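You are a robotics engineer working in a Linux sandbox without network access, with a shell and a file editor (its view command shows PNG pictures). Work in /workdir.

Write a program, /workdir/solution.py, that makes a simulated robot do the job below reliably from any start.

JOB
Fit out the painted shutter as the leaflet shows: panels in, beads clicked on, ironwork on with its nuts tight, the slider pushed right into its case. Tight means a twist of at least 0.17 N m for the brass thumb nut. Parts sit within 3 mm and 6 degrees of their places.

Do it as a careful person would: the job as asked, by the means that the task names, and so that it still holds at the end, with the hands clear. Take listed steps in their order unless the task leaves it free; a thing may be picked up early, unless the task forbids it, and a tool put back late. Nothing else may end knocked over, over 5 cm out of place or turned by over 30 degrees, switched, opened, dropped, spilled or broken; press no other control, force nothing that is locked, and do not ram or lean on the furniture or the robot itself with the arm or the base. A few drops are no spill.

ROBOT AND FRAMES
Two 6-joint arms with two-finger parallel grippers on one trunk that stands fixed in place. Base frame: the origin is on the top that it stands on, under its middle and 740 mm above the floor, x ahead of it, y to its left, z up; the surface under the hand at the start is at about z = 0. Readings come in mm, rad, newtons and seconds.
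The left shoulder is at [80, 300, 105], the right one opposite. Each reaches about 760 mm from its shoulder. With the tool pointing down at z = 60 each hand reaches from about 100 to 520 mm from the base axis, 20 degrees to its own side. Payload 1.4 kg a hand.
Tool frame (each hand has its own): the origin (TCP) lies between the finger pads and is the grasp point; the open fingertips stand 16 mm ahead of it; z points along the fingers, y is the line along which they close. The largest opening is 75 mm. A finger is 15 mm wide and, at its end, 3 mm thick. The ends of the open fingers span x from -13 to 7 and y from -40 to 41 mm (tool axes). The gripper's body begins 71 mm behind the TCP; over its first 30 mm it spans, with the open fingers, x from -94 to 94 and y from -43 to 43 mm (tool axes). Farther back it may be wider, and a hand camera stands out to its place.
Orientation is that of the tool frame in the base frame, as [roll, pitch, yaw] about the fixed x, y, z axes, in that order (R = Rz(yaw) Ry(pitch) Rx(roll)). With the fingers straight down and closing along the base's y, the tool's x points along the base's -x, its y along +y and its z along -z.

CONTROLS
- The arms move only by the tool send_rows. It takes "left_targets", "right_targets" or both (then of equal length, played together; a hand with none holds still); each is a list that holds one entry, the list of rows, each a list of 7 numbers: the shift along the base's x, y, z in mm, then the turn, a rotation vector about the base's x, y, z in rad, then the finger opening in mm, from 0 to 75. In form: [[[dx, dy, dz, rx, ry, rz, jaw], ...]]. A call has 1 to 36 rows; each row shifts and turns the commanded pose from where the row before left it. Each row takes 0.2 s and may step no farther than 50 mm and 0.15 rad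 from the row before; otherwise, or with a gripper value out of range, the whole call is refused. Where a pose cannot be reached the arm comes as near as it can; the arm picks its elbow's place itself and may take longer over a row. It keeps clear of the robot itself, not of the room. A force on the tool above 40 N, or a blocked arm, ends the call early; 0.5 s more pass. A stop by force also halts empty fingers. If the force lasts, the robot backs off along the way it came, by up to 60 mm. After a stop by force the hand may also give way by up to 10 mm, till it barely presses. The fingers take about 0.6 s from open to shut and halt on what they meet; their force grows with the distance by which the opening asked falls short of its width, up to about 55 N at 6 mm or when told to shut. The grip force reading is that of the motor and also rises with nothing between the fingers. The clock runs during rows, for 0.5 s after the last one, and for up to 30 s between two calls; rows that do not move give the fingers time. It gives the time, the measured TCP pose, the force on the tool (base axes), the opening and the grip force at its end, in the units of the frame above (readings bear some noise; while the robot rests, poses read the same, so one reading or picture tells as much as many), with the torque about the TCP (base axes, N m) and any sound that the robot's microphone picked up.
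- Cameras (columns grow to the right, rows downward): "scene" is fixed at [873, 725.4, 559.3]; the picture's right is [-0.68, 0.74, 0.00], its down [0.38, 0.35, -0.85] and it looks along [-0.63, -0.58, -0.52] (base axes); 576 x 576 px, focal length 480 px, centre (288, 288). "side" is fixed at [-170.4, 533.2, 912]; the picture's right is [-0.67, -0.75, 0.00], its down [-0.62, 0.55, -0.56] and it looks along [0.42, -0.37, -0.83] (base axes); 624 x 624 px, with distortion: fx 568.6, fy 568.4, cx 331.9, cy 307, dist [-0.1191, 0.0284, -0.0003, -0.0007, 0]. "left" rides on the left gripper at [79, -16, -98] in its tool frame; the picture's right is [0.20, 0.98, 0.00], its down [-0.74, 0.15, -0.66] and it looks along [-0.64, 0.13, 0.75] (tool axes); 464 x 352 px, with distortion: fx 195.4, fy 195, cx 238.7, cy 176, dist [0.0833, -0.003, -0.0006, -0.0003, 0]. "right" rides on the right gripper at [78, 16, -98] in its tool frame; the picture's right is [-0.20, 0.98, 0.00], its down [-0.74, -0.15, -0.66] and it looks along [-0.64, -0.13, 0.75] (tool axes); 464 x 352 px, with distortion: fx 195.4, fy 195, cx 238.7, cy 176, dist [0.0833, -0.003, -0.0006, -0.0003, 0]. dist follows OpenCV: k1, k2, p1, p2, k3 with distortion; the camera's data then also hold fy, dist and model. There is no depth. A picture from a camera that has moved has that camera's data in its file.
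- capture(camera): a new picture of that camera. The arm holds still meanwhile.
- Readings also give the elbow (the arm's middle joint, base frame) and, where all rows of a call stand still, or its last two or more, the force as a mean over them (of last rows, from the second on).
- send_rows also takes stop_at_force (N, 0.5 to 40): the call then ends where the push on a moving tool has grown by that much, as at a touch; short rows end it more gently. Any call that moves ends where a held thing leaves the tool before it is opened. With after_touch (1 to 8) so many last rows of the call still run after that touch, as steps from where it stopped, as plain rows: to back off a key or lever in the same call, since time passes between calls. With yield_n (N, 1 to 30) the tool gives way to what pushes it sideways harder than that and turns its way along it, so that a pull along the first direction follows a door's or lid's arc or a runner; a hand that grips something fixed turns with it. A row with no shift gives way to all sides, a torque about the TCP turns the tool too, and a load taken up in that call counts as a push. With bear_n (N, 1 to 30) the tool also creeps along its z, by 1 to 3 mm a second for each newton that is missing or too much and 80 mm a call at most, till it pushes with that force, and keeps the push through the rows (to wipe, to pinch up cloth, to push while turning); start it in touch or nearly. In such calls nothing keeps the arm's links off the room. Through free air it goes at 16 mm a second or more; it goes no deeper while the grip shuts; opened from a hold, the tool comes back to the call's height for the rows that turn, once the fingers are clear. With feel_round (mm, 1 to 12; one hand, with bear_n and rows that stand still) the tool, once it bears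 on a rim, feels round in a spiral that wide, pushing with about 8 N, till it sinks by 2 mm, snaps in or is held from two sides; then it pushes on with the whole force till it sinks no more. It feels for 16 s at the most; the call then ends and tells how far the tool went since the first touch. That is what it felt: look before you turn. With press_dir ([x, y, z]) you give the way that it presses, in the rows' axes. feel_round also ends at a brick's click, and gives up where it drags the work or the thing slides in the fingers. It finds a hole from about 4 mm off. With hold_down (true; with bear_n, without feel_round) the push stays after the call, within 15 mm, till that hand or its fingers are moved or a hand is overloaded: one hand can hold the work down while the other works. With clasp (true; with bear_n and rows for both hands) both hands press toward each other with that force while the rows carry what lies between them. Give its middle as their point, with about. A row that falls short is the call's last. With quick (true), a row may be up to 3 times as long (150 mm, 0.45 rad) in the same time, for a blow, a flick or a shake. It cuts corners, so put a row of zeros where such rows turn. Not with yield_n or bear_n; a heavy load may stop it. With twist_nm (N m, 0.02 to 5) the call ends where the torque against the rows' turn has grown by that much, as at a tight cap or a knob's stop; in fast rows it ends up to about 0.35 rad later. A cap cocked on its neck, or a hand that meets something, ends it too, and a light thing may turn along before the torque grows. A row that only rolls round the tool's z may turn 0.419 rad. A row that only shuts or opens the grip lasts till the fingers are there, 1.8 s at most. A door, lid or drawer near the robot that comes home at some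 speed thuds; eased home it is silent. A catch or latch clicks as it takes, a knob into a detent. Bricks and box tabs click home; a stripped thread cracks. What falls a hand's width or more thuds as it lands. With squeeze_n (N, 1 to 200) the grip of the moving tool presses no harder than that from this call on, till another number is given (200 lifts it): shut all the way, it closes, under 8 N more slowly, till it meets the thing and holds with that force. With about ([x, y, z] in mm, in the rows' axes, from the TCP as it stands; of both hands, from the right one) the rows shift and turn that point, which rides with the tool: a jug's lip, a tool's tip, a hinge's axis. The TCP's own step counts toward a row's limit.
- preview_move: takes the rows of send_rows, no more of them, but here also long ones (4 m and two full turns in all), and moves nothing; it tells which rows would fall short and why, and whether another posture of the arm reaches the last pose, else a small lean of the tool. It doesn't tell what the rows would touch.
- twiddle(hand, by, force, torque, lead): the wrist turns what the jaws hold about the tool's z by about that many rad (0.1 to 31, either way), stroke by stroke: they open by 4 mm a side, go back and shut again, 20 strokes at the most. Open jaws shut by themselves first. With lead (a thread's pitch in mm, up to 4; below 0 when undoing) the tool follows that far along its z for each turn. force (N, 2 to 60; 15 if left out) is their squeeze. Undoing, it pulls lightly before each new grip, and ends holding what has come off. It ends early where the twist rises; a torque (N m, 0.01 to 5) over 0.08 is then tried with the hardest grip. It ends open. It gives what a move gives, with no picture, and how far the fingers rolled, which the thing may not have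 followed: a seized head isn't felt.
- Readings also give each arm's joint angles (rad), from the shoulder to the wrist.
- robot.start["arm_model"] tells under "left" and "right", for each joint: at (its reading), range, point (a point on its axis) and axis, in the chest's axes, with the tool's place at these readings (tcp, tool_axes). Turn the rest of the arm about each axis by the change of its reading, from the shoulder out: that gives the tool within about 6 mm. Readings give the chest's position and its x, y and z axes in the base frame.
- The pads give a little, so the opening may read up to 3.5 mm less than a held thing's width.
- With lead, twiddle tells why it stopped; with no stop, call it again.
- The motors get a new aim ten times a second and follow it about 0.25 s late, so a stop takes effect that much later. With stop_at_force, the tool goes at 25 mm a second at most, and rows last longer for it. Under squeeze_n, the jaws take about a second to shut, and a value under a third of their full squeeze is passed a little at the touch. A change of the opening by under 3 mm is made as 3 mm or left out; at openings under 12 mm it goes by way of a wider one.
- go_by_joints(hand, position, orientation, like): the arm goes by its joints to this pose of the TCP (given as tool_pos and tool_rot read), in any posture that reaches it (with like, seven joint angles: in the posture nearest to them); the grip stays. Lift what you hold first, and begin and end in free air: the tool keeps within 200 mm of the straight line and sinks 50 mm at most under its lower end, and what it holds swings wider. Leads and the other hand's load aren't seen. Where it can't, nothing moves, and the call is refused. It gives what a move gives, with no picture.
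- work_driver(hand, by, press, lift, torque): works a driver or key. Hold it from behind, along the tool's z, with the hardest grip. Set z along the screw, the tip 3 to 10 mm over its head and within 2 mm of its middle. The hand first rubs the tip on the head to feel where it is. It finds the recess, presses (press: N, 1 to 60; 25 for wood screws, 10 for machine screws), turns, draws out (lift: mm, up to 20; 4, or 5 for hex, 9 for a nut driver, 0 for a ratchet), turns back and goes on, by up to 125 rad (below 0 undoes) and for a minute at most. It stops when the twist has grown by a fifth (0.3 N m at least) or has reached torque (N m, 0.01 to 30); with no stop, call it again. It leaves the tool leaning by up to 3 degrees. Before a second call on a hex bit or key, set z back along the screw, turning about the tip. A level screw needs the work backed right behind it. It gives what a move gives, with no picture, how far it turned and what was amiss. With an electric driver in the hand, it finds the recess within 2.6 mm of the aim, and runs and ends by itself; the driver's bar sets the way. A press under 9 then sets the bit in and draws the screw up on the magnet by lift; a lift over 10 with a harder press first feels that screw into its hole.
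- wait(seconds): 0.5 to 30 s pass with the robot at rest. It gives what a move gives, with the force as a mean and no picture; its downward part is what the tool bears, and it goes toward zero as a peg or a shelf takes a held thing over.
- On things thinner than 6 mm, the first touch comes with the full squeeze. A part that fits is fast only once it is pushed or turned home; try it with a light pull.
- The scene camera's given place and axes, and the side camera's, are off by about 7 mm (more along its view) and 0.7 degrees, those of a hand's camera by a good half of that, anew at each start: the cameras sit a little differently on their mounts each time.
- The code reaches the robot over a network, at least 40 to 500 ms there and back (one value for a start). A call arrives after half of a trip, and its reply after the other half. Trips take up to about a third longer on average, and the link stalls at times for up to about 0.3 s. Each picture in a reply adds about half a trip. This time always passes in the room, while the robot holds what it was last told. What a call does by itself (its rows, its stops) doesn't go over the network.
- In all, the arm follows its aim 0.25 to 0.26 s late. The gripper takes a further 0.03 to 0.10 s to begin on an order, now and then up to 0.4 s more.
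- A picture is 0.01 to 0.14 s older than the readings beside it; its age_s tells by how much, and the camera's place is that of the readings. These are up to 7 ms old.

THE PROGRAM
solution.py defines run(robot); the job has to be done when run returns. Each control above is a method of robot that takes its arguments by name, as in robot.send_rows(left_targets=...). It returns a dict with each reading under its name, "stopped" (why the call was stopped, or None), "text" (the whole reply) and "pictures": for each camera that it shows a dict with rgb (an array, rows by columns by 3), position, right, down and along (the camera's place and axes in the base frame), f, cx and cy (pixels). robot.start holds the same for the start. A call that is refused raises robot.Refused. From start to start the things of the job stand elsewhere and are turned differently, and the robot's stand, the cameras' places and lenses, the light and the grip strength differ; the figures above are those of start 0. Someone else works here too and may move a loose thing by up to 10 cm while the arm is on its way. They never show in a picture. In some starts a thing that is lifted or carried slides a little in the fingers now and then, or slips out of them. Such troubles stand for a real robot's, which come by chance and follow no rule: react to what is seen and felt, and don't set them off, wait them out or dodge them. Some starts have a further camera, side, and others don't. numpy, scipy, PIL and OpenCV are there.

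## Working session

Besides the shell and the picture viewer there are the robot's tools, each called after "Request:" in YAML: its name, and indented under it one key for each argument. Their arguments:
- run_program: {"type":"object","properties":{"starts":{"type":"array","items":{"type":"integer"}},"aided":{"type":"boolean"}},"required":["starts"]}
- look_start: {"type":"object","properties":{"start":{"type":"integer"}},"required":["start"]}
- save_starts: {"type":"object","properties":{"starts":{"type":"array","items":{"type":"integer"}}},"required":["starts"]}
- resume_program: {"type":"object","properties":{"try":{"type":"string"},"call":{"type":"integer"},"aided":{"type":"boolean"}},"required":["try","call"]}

Start 0 reads:
time_s: 0.0
left_tool_pos: [398.4, 297.1, 131.4]
left_tool_rot: [-3.135, 0.004, -3.136]
left_force: [0.0, -0.1, 0.7]
left_moment: [0.01, -0.03, 0.01]
left_gripper_width: 75.0
left_grip_force: 0.0
left_joint angles: [0.003, 0.433, 0.0, 1.271, 1.435, 1.564, 0.009]
left_elbow: [191.2, 299.0, 345.0]
right_tool_pos: [399.7, -296.9, 131.0]
right_tool_rot: [3.136, 0.009, 3.138]
right_force: [0.5, -0.3, 0.0]
right_moment: [-0.02, -0.02, 0.01]
right_gripper_width: 75.0
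right_grip_force: 0.1
right_joint angles: [0.005, 0.435, 0.0, 1.271, 1.429, 1.566, 0.009]
right_elbow: [190.9, -298.9, 345.0]
chest position: [0.1, -0.0, 105.0]
chest axes: [[1.0, 0.0, 0.0], [0.0, 1.0, 0.0], [0.0, 0.0, 1.0]]
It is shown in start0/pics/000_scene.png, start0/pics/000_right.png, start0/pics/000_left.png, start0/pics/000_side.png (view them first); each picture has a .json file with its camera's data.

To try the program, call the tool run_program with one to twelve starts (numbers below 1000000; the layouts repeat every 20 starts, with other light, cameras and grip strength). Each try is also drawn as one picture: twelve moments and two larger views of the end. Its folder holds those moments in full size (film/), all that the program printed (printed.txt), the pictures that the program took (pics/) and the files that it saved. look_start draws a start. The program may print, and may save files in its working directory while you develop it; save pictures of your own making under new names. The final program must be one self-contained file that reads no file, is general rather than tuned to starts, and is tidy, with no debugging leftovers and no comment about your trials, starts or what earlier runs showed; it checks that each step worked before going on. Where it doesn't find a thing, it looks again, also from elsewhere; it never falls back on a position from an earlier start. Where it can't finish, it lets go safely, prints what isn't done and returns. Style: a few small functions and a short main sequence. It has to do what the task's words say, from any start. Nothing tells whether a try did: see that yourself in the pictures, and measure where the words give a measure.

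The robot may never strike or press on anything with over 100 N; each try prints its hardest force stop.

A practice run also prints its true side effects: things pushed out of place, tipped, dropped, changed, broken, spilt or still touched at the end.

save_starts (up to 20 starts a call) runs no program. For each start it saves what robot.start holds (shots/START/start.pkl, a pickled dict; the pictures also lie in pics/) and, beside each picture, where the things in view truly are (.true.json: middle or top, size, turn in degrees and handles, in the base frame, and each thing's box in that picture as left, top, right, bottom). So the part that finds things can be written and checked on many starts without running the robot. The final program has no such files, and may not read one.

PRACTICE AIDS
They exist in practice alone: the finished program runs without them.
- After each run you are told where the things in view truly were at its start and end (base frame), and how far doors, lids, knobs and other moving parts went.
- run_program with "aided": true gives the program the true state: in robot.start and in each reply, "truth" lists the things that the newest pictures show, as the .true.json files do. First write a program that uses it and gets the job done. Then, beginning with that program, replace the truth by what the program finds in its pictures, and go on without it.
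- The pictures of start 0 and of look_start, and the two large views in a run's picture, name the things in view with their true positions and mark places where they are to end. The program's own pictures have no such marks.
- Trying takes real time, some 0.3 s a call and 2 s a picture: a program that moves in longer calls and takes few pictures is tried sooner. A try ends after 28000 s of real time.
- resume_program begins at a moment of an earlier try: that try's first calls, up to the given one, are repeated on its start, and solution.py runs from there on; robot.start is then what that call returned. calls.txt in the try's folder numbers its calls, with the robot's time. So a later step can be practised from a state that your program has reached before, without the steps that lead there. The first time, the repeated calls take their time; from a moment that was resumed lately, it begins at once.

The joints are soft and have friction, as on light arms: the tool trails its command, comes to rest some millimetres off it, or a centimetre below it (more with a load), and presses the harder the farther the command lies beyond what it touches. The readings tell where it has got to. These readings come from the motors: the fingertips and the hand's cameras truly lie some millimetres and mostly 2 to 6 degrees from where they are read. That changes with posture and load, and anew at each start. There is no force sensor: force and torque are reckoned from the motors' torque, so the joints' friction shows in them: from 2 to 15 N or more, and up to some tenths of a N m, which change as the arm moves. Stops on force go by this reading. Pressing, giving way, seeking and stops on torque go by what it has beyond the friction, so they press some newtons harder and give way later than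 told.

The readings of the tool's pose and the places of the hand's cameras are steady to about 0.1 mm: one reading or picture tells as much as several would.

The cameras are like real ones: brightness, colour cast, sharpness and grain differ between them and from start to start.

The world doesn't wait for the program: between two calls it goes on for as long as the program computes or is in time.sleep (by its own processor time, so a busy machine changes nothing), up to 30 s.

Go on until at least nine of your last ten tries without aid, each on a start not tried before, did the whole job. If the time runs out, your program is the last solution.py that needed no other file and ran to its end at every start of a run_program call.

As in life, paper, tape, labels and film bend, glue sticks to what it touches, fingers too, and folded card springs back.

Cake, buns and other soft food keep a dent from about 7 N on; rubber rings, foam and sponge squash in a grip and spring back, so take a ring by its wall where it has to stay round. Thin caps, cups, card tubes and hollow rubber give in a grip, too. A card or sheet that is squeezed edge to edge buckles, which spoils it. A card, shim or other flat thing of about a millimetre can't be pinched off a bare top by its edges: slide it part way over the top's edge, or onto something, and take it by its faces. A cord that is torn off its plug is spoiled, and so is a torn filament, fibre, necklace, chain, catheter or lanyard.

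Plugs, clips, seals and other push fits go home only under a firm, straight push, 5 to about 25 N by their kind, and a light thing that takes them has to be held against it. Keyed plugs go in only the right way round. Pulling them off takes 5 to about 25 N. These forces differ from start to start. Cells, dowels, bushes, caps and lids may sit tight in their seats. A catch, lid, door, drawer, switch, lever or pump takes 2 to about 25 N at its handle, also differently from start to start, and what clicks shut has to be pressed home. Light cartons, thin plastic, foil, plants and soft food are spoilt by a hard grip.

```bash
cd /workdir; ls -laR . | head -50; cat start0/pics/*.json | head -100; nproc; free -g; python3 -c "import cv2, scipy, numpy; print(cv2.__version__, scipy.__version__, numpy.__version__)"
```

```text
.:
total 16
drwxr-xr-x  4 agent agent 4096 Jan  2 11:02 .
drwxr-xr-x 22 root  root  4096 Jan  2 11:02 ..
drwxr-xr-x  2 agent agent 4096 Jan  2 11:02 pics
drwxr-xr-x  3 agent agent 4096 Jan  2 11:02 start0

./pics:
total 8
drwxr-xr-x 2 agent agent 4096 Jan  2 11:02 .
drwxr-xr-x 4 agent agent 4096 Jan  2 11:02 ..

./start0:
total 12
drwxr-xr-x 3 agent agent 4096 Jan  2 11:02 .
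drwxr-xr-x 4 agent agent 4096 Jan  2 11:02 ..
drwxr-xr-x 2 agent agent 4096 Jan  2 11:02 pics

./start0/pics:
total 1552
drwxr-xr-x 2 agent agent   4096 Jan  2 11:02 .
drwxr-xr-x 3 agent agent   4096 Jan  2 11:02 ..
-rw-r--r-- 1 agent agent    275 Jan  1  1970 000_left.json
-rw-r--r-- 1 agent agent 253785 Jan  1  1970 000_left.png
-rw-r--r-- 1 agent agent    276 Jan  1  1970 000_right.json
-rw-r--r-- 1 agent agent 216207 Jan  1  1970 000_right.png
-rw-r--r-- 1 agent agent    195 Jan  1  1970 000_scene.json
-rw-r--r-- 1 agent agent 512638 Jan  1  1970 000_scene.png
-rw-r--r-- 1 agent agent    277 Jan  1  1970 000_side.json
-rw-r--r-- 1 agent agent 575551 Jan  1  1970 000_side.png
{"position": [320.0, 281.2, 228.6], "right": [-0.2081, 0.9781, -0.0075], "down": [0.7349, 0.1614, 0.6586], "along": [0.6454, 0.1315, -0.7524], "f": 195.4, "cx": 238.7, "cy": 176.0, "fy": 195.0, "dist": [0.0833, -0.003, -0.0006, -0.0003, 0], "model": "radial", "age_s": 0.048}{"position": [320.5, -280.7, 228.9], "right": [0.2059, 0.9785, 0.0063], "down": [0.7332, -0.1585, 0.6614], "along": [0.6482, -0.1316, -0.7501], "f": 195.4, "cx": 238.7, "cy": 176.0, "fy": 195.0, "dist": [0.0833, -0.003, -0.0006, -0.0003, 0], "model": "radial", "age_s": 0.036}{"position": [873.0, 725.4, 559.3], "right": [-0.6758, 0.7371, 0.0], "down": [0.3836, 0.3517, -0.8539], "along": [-0.6294, -0.5771, -0.5204], "f": 479.6, "cx": 288.0, "cy": 288.0, "age_s": 0.056}{"position": [-170.4, 533.2, 912.0], "right": [-0.6652, -0.7466, 0.0], "down": [-0.6174, 0.5501, -0.5624], "along": [0.4199, -0.3741, -0.8269], "f": 568.6, "cx": 331.9, "cy": 307.0, "fy": 568.4, "dist": [-0.1191, 0.0284, -0.0003, -0.0007, 0], "model": "radial", "age_s": 0.096}2
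               total        used        free      shared  buff/cache   available
Mem:               3           0           3           0           0           3
Swap:              0           0           0
4.12.0 1.16.1 2.3.5
```

View /workdir/start0/pics/000_scene.png

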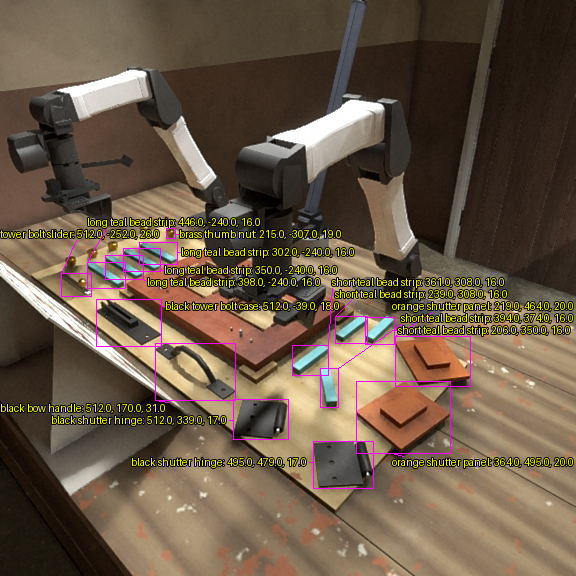

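View /workdir/start0/pics/000_side.png

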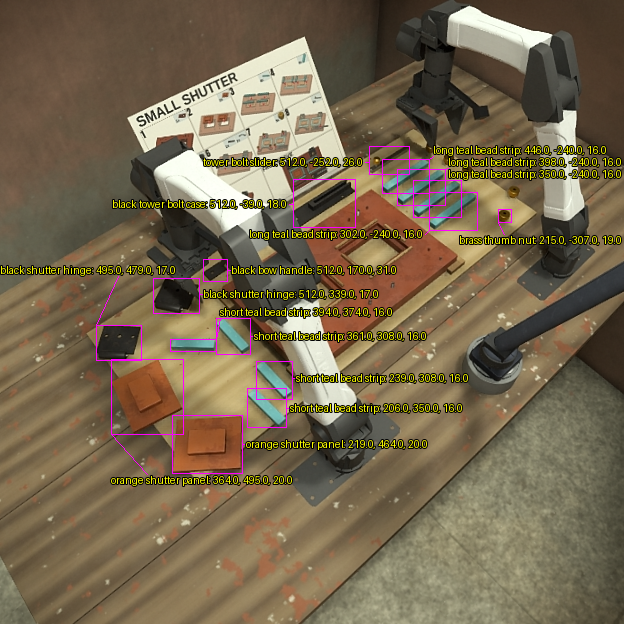

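View /workdir/start0/pics/000_left.png

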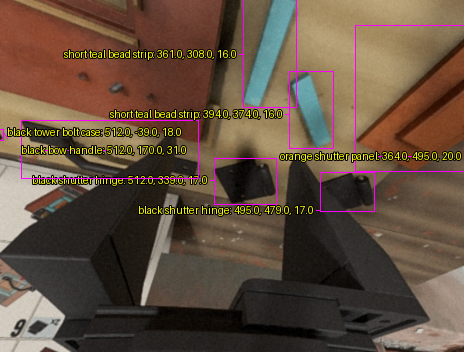

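View /workdir/start0/pics/000_right.png

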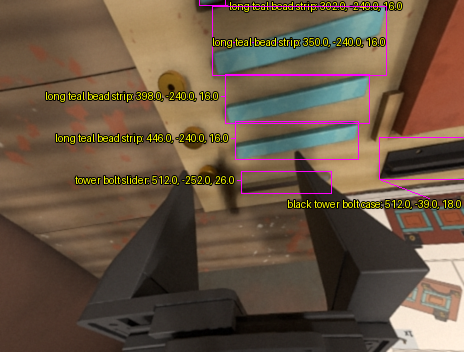

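Request:
save_starts:
  starts: [0,1,2,3,4,5,6,7,8,9,10,11,12,13,14,15,16,17,18,19]

```text
shots/0: start.pkl, pics/000_scene.true.json, pics/000_right.true.json, pics/000_left.true.json, pics/000_side.true.json
shots/1: start.pkl, pics/000_scene.true.json, pics/000_right.true.json, pics/000_left.true.json, pics/000_side.true.json
shots/2: start.pkl, pics/000_scene.true.json, pics/000_right.true.json, pics/000_left.true.json, pics/000_side.true.json
shots/3: start.pkl, pics/000_scene.true.json, pics/000_right.true.json, pics/000_left.true.json, pics/000_side.true.json
shots/4: start.pkl, pics/000_scene.true.json, pics/000_right.true.json, pics/000_left.true.json, pics/000_side.true.json
shots/5: start.pkl, pics/000_scene.true.json, pics/000_right.true.json, pics/000_left.true.json, pics/000_side.true.json
shots/6: start.pkl, pics/000_scene.true.json, pics/000_right.true.json, pics/000_left.true.json, pics/000_side.true.json
shots/7: start.pkl, pics/000_scene.true.json, pics/000_right.true.json, pics/000_left.true.json, pics/000_side.true.json
shots/8: start.pkl, pics/000_scene.true.json, pics/000_right.true.json, pics/000_left.true.json, pics/000_side.true.json
shots/9: start.pkl, pics/000_scene.true.json, pics/000_right.true.json, pics/000_left.true.json, pics/000_side.true.json
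shots/10: start.pkl, pics/000_scene.true.json, pics/000_right.true.json, pics/000_left.true.json, pics/000_side.true.json
shots/11: start.pkl, pics/000_scene.true.json, pics/000_right.true.json, pics/000_left.true.json, pics/000_side.true.json
shots/12: start.pkl, pics/000_scene.true.json, pics/000_right.true.json, pics/000_left.true.json, pics/000_side.true.json
shots/13: start.pkl, pics/000_scene.true.json, pics/000_right.true.json, pics/000_left.true.json, pics/000_side.true.json
shots/14: start.pkl, pics/000_scene.true.json, pics/000_right.true.json, pics/000_left.true.json, pics/000_side.true.json
shots/15: start.pkl, pics/000_scene.true.json, pics/000_right.true.json, pics/000_left.true.json, pics/000_side.true.json
shots/16: start.pkl, pics/000_scene.true.json, pics/000_right.true.json, pics/000_left.true.json, pics/000_side.true.json
shots/17: start.pkl, pics/000_scene.true.json, pics/000_right.true.json, pics/000_left.true.json, pics/000_side.true.json
shots/18: start.pkl, pics/000_scene.true.json, pics/000_right.true.json, pics/000_left.true.json, pics/000_side.true.json
shots/19: start.pkl, pics/000_scene.true.json, pics/000_right.true.json, pics/000_left.true.json, pics/000_side.true.json
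```

```bash
cd /workdir; ls shots/0 shots/0/pics; python3 -c "
import pickle
s=pickle.load(open('shots/0/start.pkl','rb'))
for k,v in s.items():
    if k=='pictures':
        for c,p in v.items(): print(c,{a:(b.shape if hasattr(b,'shape') else b) for a,b in p.items()})
    else: print(k,':',v)
"; cat shots/0/pics/000_side.true.json
```

```text
shots/0:
pics
start.pkl

shots/0/pics:
000_left.json
000_left.png
000_left.true.json
000_right.json
000_right.png
000_right.true.json
000_scene.json
000_scene.png
000_scene.true.json
000_side.json
000_side.png
000_side.true.json
stopped : None
text : time_s: 0.0
left_tool_pos: [398.4, 297.1, 131.4]
left_tool_rot: [-3.135, 0.004, -3.136]
left_force: [0.0, -0.1, 0.7]
left_moment: [0.01, -0.03, 0.01]
left_gripper_width: 75.0
left_grip_force: 0.0
left_joint angles: [0.003, 0.433, 0.0, 1.271, 1.435, 1.564, 0.009]
left_elbow: [191.2, 299.0, 345.0]
right_tool_pos: [399.7, -296.9, 131.0]
right_tool_rot: [3.136, 0.009, 3.138]
right_force: [0.5, -0.3, 0.0]
right_moment: [-0.02, -0.02, 0.01]
right_gripper_width: 75.0
right_grip_force: 0.1
right_joint angles: [0.005, 0.435, 0.0, 1.271, 1.429, 1.566, 0.009]
right_elbow: [190.9, -298.9, 345.0]
chest position: [0.1, -0.0, 105.0]
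chest axes: [[1.0, 0.0, 0.0], [0.0, 1.0, 0.0], [0.0, 0.0, 1.0]]
time_s : 0.0
left_tool_pos : [398.4, 297.1, 131.4]
left_tool_rot : [-3.135, 0.004, -3.136]
left_force : [0.0, -0.1, 0.7]
left_moment : [0.01, -0.03, 0.01]
left_gripper_width : 75.0
left_grip_force : 0.0
left_joint angles : [0.003, 0.433, 0.0, 1.271, 1.435, 1.564, 0.009]
left_elbow : [191.2, 299.0, 345.0]
right_tool_pos : [399.7, -296.9, 131.0]
right_tool_rot : [3.136, 0.009, 3.138]
right_force : [0.5, -0.3, 0.0]
right_moment : [-0.02, -0.02, 0.01]
right_gripper_width : 75.0
right_grip_force : 0.1
right_joint angles : [0.005, 0.435, 0.0, 1.271, 1.429, 1.566, 0.009]
right_elbow : [190.9, -298.9, 345.0]
chest position : [0.1, -0.0, 105.0]
chest axes : [[1.0, 0.0, 0.0], [0.0, 1.0, 0.0], [0.0, 0.0, 1.0]]
scene {'position': (3,), 'right': (3,), 'down': (3,), 'along': (3,), 'f': 479.6, 'cx': 288.0, 'cy': 288.0, 'age_s': 0.056, 'rgb': (576, 576, 3)}
right {'position': (3,), 'right': (3,), 'down': (3,), 'along': (3,), 'f': 195.4, 'cx': 238.7, 'cy': 176.0, 'fy': 195.0, 'dist': (5,), 'model': 'radial', 'age_s': 0.036, 'rgb': (352, 464, 3)}
left {'position': (3,), 'right': (3,), 'down': (3,), 'along': (3,), 'f': 195.4, 'cx': 238.7, 'cy': 176.0, 'fy': 195.0, 'dist': (5,), 'model': 'radial', 'age_s': 0.048, 'rgb': (352, 464, 3)}
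side {'position': (3,), 'right': (3,), 'down': (3,), 'along': (3,), 'f': 568.6, 'cx': 331.9, 'cy': 307.0, 'fy': 568.4, 'dist': (5,), 'model': 'radial', 'age_s': 0.096, 'rgb': (624, 624, 3)}
arm_model : {'left': {'at': [0.00384, 0.43267, 0.00017, 1.2699, 1.43466, 1.56347, 0.00873], 'range': [[-2.58309, 3.01942], [-1.53589, 2.05949], [0.0, 0.0], [0.03491, 3.05433], [-1.53589, 1.53589], [0.03491, 3.10669], [-2.05949, 2.05949]], 'point': [[60.0, 300.0, -40.9], [80.0, 299.9, 0.0], [80.0, 299.9, 0.0], [190.7, 299.5, 239.7], [441.4, 298.5, 267.0], [481.3, 298.4, 193.2], [441.9, 298.2, 157.7]], 'axis': [[0.0, 0.0, -1.0], [0.0039, 1.0, 0.0], [0.0, 0.0, 0.0], [0.0039, 1.0, 0.0], [0.0039, 1.0, 0.0], [1.0, -0.0039, 0.0043], [-0.0043, 0.0073, 1.0]], 'slides': [False, False, False, False, False, False, False], 'tcp': [398.5, 297.1, 26.5], 'tool_axes': [[-1.0, -0.0049, -0.0043], [-0.0049, 1.0, -0.0074], [0.0043, -0.0073, -1.0]]}, 'right': {'at': [0.00506, 0.43389, 0.0, 1.27043, 1.42942, 1.56608, 0.00873], 'range': [[-2.58309, 3.01942], [-1.53589, 2.05949], [0.0, 0.0], [0.03491, 3.05433], [-1.53589, 1.53589], [0.03491, 3.10669], [-2.05949, 2.05949]], 'point': [[60.0, -300.0, -40.9], [80.0, -299.9, 0.0], [80.0, -299.9, 0.0], [191.0, -299.3, 239.6], [441.8, -298.0, 266.4], [481.9, -297.9, 192.7], [442.7, -297.9, 157.1]], 'axis': [[0.0, 0.0, 1.0], [-0.0051, 1.0, 0.0], [0.0, 0.0, 0.0], [-0.0051, 1.0, 0.0], [-0.0051, 1.0, 0.0], [-1.0, -0.0051, -0.0079], [0.0079, 0.0047, -1.0]], 'slides': [False, False, False, False, False, False, False], 'tcp': [399.7, -297.1, 25.8], 'tool_axes': [[-1.0, 0.0037, -0.0079], [0.0037, 1.0, 0.0047], [0.0079, 0.0047, -1.0]]}}
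{"time_s": 0.0, "things": [{"name": "orange shutter panel", "centre": [219.0, 464.0, 20.0], "size": [110.0, 90.0, 22.0], "yaw": -128.0, "tilt": 0, "foot_top_z": [9.0, 31.0], "box": [172, 415, 242, 473]}, {"name": "orange shutter panel", "centre": [364.0, 495.0, 20.0], "size": [110.0, 90.0, 22.0], "yaw": 170.0, "tilt": 0, "foot_top_z": [9.0, 31.0], "box": [111, 359, 183, 434]}, {"name": "black shutter hinge", "centre": [495.0, 479.0, 17.0], "size": [72.0, 74.0, 16.0], "yaw": 46.0, "tilt": 0, "foot_top_z": [9.0, 25.0], "box": [96, 325, 141, 360]}, {"name": "black shutter hinge", "centre": [512.0, 339.0, 17.0], "size": [72.0, 74.0, 16.0], "yaw": 35.0, "tilt": 0, "foot_top_z": [9.0, 25.0], "box": [153, 278, 199, 313]}, {"name": "black bow handle", "centre": [512.0, 170.0, 31.0], "size": [190.0, 26.0, 44.0], "yaw": -90.0, "tilt": 0, "foot_top_z": [9.0, 53.0], "box": [203, 259, 227, 281]}, {"name": "black tower bolt case", "centre": [512.0, -39.0, 18.0], "size": [168.0, 44.0, 18.0], "yaw": -90.0, "tilt": 0, "foot_top_z": [9.0, 27.0], "box": [293, 179, 355, 227]}, {"name": "tower bolt slider", "centre": [512.0, -252.0, 26.0], "size": [125.0, 16.0, 34.0], "yaw": -90.0, "tilt": 0, "foot_top_z": [9.0, 43.0], "box": [369, 146, 409, 174]}, {"name": "long teal bead strip", "centre": [302.0, -240.0, 16.0], "size": [138.0, 18.0, 14.0], "yaw": -90.0, "tilt": 0, "foot_top_z": [9.0, 23.0], "box": [429, 192, 477, 230]}, {"name": "long teal bead strip", "centre": [350.0, -240.0, 16.0], "size": [138.0, 18.0, 14.0], "yaw": -90.0, "tilt": 0, "foot_top_z": [9.0, 23.0], "box": [413, 180, 461, 217]}, {"name": "long teal bead strip", "centre": [398.0, -240.0, 16.0], "size": [138.0, 18.0, 14.0], "yaw": -90.0, "tilt": 0, "foot_top_z": [9.0, 23.0], "box": [397, 169, 445, 205]}, {"name": "long teal bead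 strip", "centre": [446.0, -240.0, 16.0], "size": [138.0, 18.0, 14.0], "yaw": -90.0, "tilt": 0, "foot_top_z": [9.0, 23.0], "box": [382, 159, 429, 193]}, {"name": "short teal bead strip", "centre": [206.0, 350.0, 16.0], "size": [18.0, 80.0, 14.0], "yaw": -86.0, "tilt": 0, "foot_top_z": [9.0, 23.0], "box": [247, 388, 286, 427]}, {"name": "short teal bead strip", "centre": [239.0, 308.0, 16.0], "size": [18.0, 80.0, 14.0], "yaw": -90.0, "tilt": 0, "foot_top_z": [9.0, 23.0], "box": [256, 361, 292, 399]}, {"name": "short teal bead strip", "centre": [394.0, 374.0, 16.0], "size": [18.0, 80.0, 14.0], "yaw": -43.0, "tilt": 0, "foot_top_z": [9.0, 23.0], "box": [170, 339, 216, 351]}, {"name": "short teal bead strip", "centre": [361.0, 308.0, 16.0], "size": [18.0, 80.0, 14.0], "yaw": -90.0, "tilt": 0, "foot_top_z": [9.0, 23.0], "box": [216, 318, 250, 354]}, {"name": "brass thumb nut", "centre": [215.0, -307.0, 19.0], "size": [24.0, 24.0, 20.0], "yaw": 72.0, "tilt": 0, "foot_top_z": [9.0, 29.0], "box": [498, 209, 511, 222]}]}
```

```bash
cd /workdir; mkdir -p v; python3 -c "
import pickle,cv2,numpy as np,json
for i in range(20):
    s=pickle.load(open(f'shots/{i}/start.pkl','rb'))
    print(i,list(s['pictures']),s['left_tool_pos'],s['right_tool_pos'],s['chest position'],[ (c,p['rgb'].shape,p['f']) for c,p in s['pictures'].items()], s['pictures']['scene']['position'], s['pictures'].get('side',{}).get('position'))
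s=pickle.load(open('shots/0/start.pkl','rb'))
for c in ['scene','side']:
    im=s['pictures'][c]['rgb'][:,:,::-1]
    cv2.imwrite(f'v/{c}.png',cv2.resize(im,None,fx=2.2,fy=2.2,interpolation=cv2.INTER_CUBIC))
"
```

```text
0 ['scene', 'right', 'left', 'side'] [398.4, 297.1, 131.4] [399.7, -296.9, 131.0] [0.1, -0.0, 105.0] [('scene', (576, 576, 3), 479.6), ('right', (352, 464, 3), 195.4), ('left', (352, 464, 3), 195.4), ('side', (624, 624, 3), 568.6)] [873.  725.4 559.3] [-170.4  533.2  912. ]
1 ['scene', 'right', 'left', 'side'] [397.9, 297.1, 133.0] [398.1, -297.7, 131.1] [-0.2, 0.0, 105.0] [('scene', (576, 576, 3), 689.5), ('right', (352, 464, 3), 195.4), ('left', (352, 464, 3), 195.4), ('side', (624, 624, 3), 555.0)] [1026.9  992.2  646.9] [  10.5 -529.   962.9]
2 ['scene', 'right', 'left', 'side'] [398.7, 297.3, 131.3] [399.1, -297.6, 130.7] [-0.1, -0.1, 104.9] [('scene', (576, 576, 3), 495.2), ('right', (352, 464, 3), 195.4), ('left', (352, 464, 3), 195.4), ('side', (624, 624, 3), 535.6)] [854.3 797.3 455.8] [ -94.1 -463.9  934.9]
3 ['scene', 'right', 'left', 'side'] [396.6, 297.1, 132.2] [398.7, -297.7, 131.0] [-0.0, 0.1, 105.2] [('scene', (576, 576, 3), 551.7), ('right', (352, 464, 3), 195.4), ('left', (352, 464, 3), 195.4), ('side', (624, 624, 3), 754.8)] [-317.6  815.4  562.6] [ 426.7 1098.8 1092.6]
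4 ['scene', 'right', 'left', 'side'] [398.4, 296.8, 131.5] [399.5, -297.9, 131.0] [-0.1, 0.1, 104.7] [('scene', (576, 576, 3), 791.3), ('right', (352, 464, 3), 195.4), ('left', (352, 464, 3), 195.4), ('side', (624, 624, 3), 570.4)] [-587.   935.4  531. ] [ 805.8 -589.1  763.8]
5 ['scene', 'right', 'left', 'side'] [397.9, 297.3, 136.6] [158.3, -540.2, 131.2] [0.1, -0.1, 104.9] [('scene', (576, 576, 3), 581.9), ('right', (352, 464, 3), 195.4), ('left', (352, 464, 3), 195.4), ('side', (624, 624, 3), 546.0)] [   2.8   67.4 1155.7] [ 829.6 -661.6  898.8]
6 ['scene', 'right', 'left', 'side'] [398.6, 297.1, 125.1] [399.0, -296.9, 131.0] [0.1, -0.1, 104.9] [('scene', (576, 576, 3), 791.3), ('right', (352, 464, 3), 195.4), ('left', (352, 464, 3), 195.4), ('side', (624, 624, 3), 526.7)] [ 961.1 1673.7  510.2] [-125.6 -572.8  873.8]
7 ['scene', 'right', 'left', 'side'] [399.0, 297.5, 131.6] [397.5, -297.1, 131.2] [-0.1, -0.0, 105.0] [('scene', (576, 576, 3), 603.0), ('right', (352, 464, 3), 195.4), ('left', (352, 464, 3), 195.4), ('side', (624, 624, 3), 526.4)] [ 210.2 1009.   591.5] [ -90.3 -550.7  903.3]
8 ['scene', 'right', 'left', 'side'] [195.2, 523.5, 124.7] [398.9, -297.6, 131.1] [0.1, 0.1, 105.1] [('scene', (576, 576, 3), 713.9), ('right', (352, 464, 3), 195.4), ('left', (352, 464, 3), 195.4), ('side', (624, 624, 3), 778.7)] [-634.5 1102.5  386.3] [ 583.9 1246.4  883. ]
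9 ['scene', 'right', 'left', 'side'] [398.4, 297.4, 131.5] [397.6, -297.5, 131.0] [-0.0, -0.2, 105.0] [('scene', (576, 576, 3), 582.5), ('right', (352, 464, 3), 195.4), ('left', (352, 464, 3), 195.4), ('side', (624, 624, 3), 561.8)] [ -28.  1021.4  346.5] [-329.1  674.   725.1]
10 ['scene', 'right', 'left', 'side'] [397.9, 296.9, 135.8] [398.7, -297.1, 130.9] [-0.0, 0.0, 105.1] [('scene', (576, 576, 3), 791.3), ('right', (352, 464, 3), 195.4), ('left', (352, 464, 3), 195.4), ('side', (624, 624, 3), 544.7)] [-471.2 1146.1  543.9] [ 346.5 -674.7  963.8]
11 ['scene', 'right', 'left', 'side'] [399.0, 297.5, 129.3] [399.6, -297.2, 130.5] [0.1, -0.0, 105.0] [('scene', (576, 576, 3), 773.1), ('right', (352, 464, 3), 195.4), ('left', (352, 464, 3), 195.4), ('side', (624, 624, 3), 778.7)] [-559.8 1189.5  486.5] [-1001.7  1436.9  1541.9]
12 ['scene', 'right', 'left', 'side'] [397.4, 296.8, 132.0] [396.8, -297.2, 131.2] [-0.1, 0.3, 105.1] [('scene', (576, 576, 3), 761.2), ('right', (352, 464, 3), 195.4), ('left', (352, 464, 3), 195.4), ('side', (624, 624, 3), 515.5)] [-376.4 1109.6  614.2] [ 592.3 -628.2  900. ]
13 ['scene', 'right', 'left', 'side'] [398.8, 297.1, 131.9] [397.3, -297.5, 131.0] [0.0, 0.0, 105.0] [('scene', (576, 576, 3), 686.0), ('right', (352, 464, 3), 195.4), ('left', (352, 464, 3), 195.4), ('side', (624, 624, 3), 654.3)] [ 932.9 1055.2  650.1] [ -41.5 -309.3 1457.3]
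14 ['scene', 'right', 'left', 'side'] [398.4, 297.0, 132.1] [397.6, -297.5, 131.0] [0.1, -0.0, 105.0] [('scene', (576, 576, 3), 739.9), ('right', (352, 464, 3), 195.4), ('left', (352, 464, 3), 195.4), ('side', (624, 624, 3), 595.7)] [-586.5 1020.1  521.5] [  50.3 -464.3  970.4]
15 ['scene', 'right', 'left', 'side'] [398.2, 297.3, 133.4] [397.0, -297.2, 132.3] [0.1, 0.0, 104.8] [('scene', (576, 576, 3), 617.1), ('right', (352, 464, 3), 195.4), ('left', (352, 464, 3), 195.4), ('side', (624, 624, 3), 687.8)] [-359.7  914.8  499.3] [-155.8 -349.5  955.6]
16 ['scene', 'right', 'left', 'side'] [399.3, 297.3, 115.1] [399.1, -297.5, 131.2] [-0.1, -0.1, 105.1] [('scene', (576, 576, 3), 559.4), ('right', (352, 464, 3), 195.4), ('left', (352, 464, 3), 195.4), ('side', (624, 624, 3), 778.7)] [   6.8 -493.2 1035.6] [-332.9  623.5 1321.7]
17 ['scene', 'right', 'left', 'side'] [399.6, 296.9, 109.0] [158.4, -539.8, 132.0] [-0.0, -0.1, 105.1] [('scene', (576, 576, 3), 791.3), ('right', (352, 464, 3), 195.4), ('left', (352, 464, 3), 195.4), ('side', (624, 624, 3), 672.1)] [-268.8  966.   569.5] [-204.  -828.3 1259.9]
18 ['scene', 'right', 'left', 'side'] [399.0, 297.3, 110.7] [397.0, -297.1, 131.6] [0.0, -0.1, 104.9] [('scene', (576, 576, 3), 791.3), ('right', (352, 464, 3), 195.4), ('left', (352, 464, 3), 195.4), ('side', (624, 624, 3), 593.3)] [ 216.9 1426.4  552.7] [  33.   228.8 1154.1]
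19 ['scene', 'right', 'left', 'side'] [399.5, 296.4, 118.4] [398.3, -297.1, 131.1] [-0.1, 0.1, 104.9] [('scene', (576, 576, 3), 600.2), ('right', (352, 464, 3), 195.4), ('left', (352, 464, 3), 195.4), ('side', (624, 624, 3), 514.8)] [  17.1 -571.4  898.1] [811.5 580.1 808. ]
```

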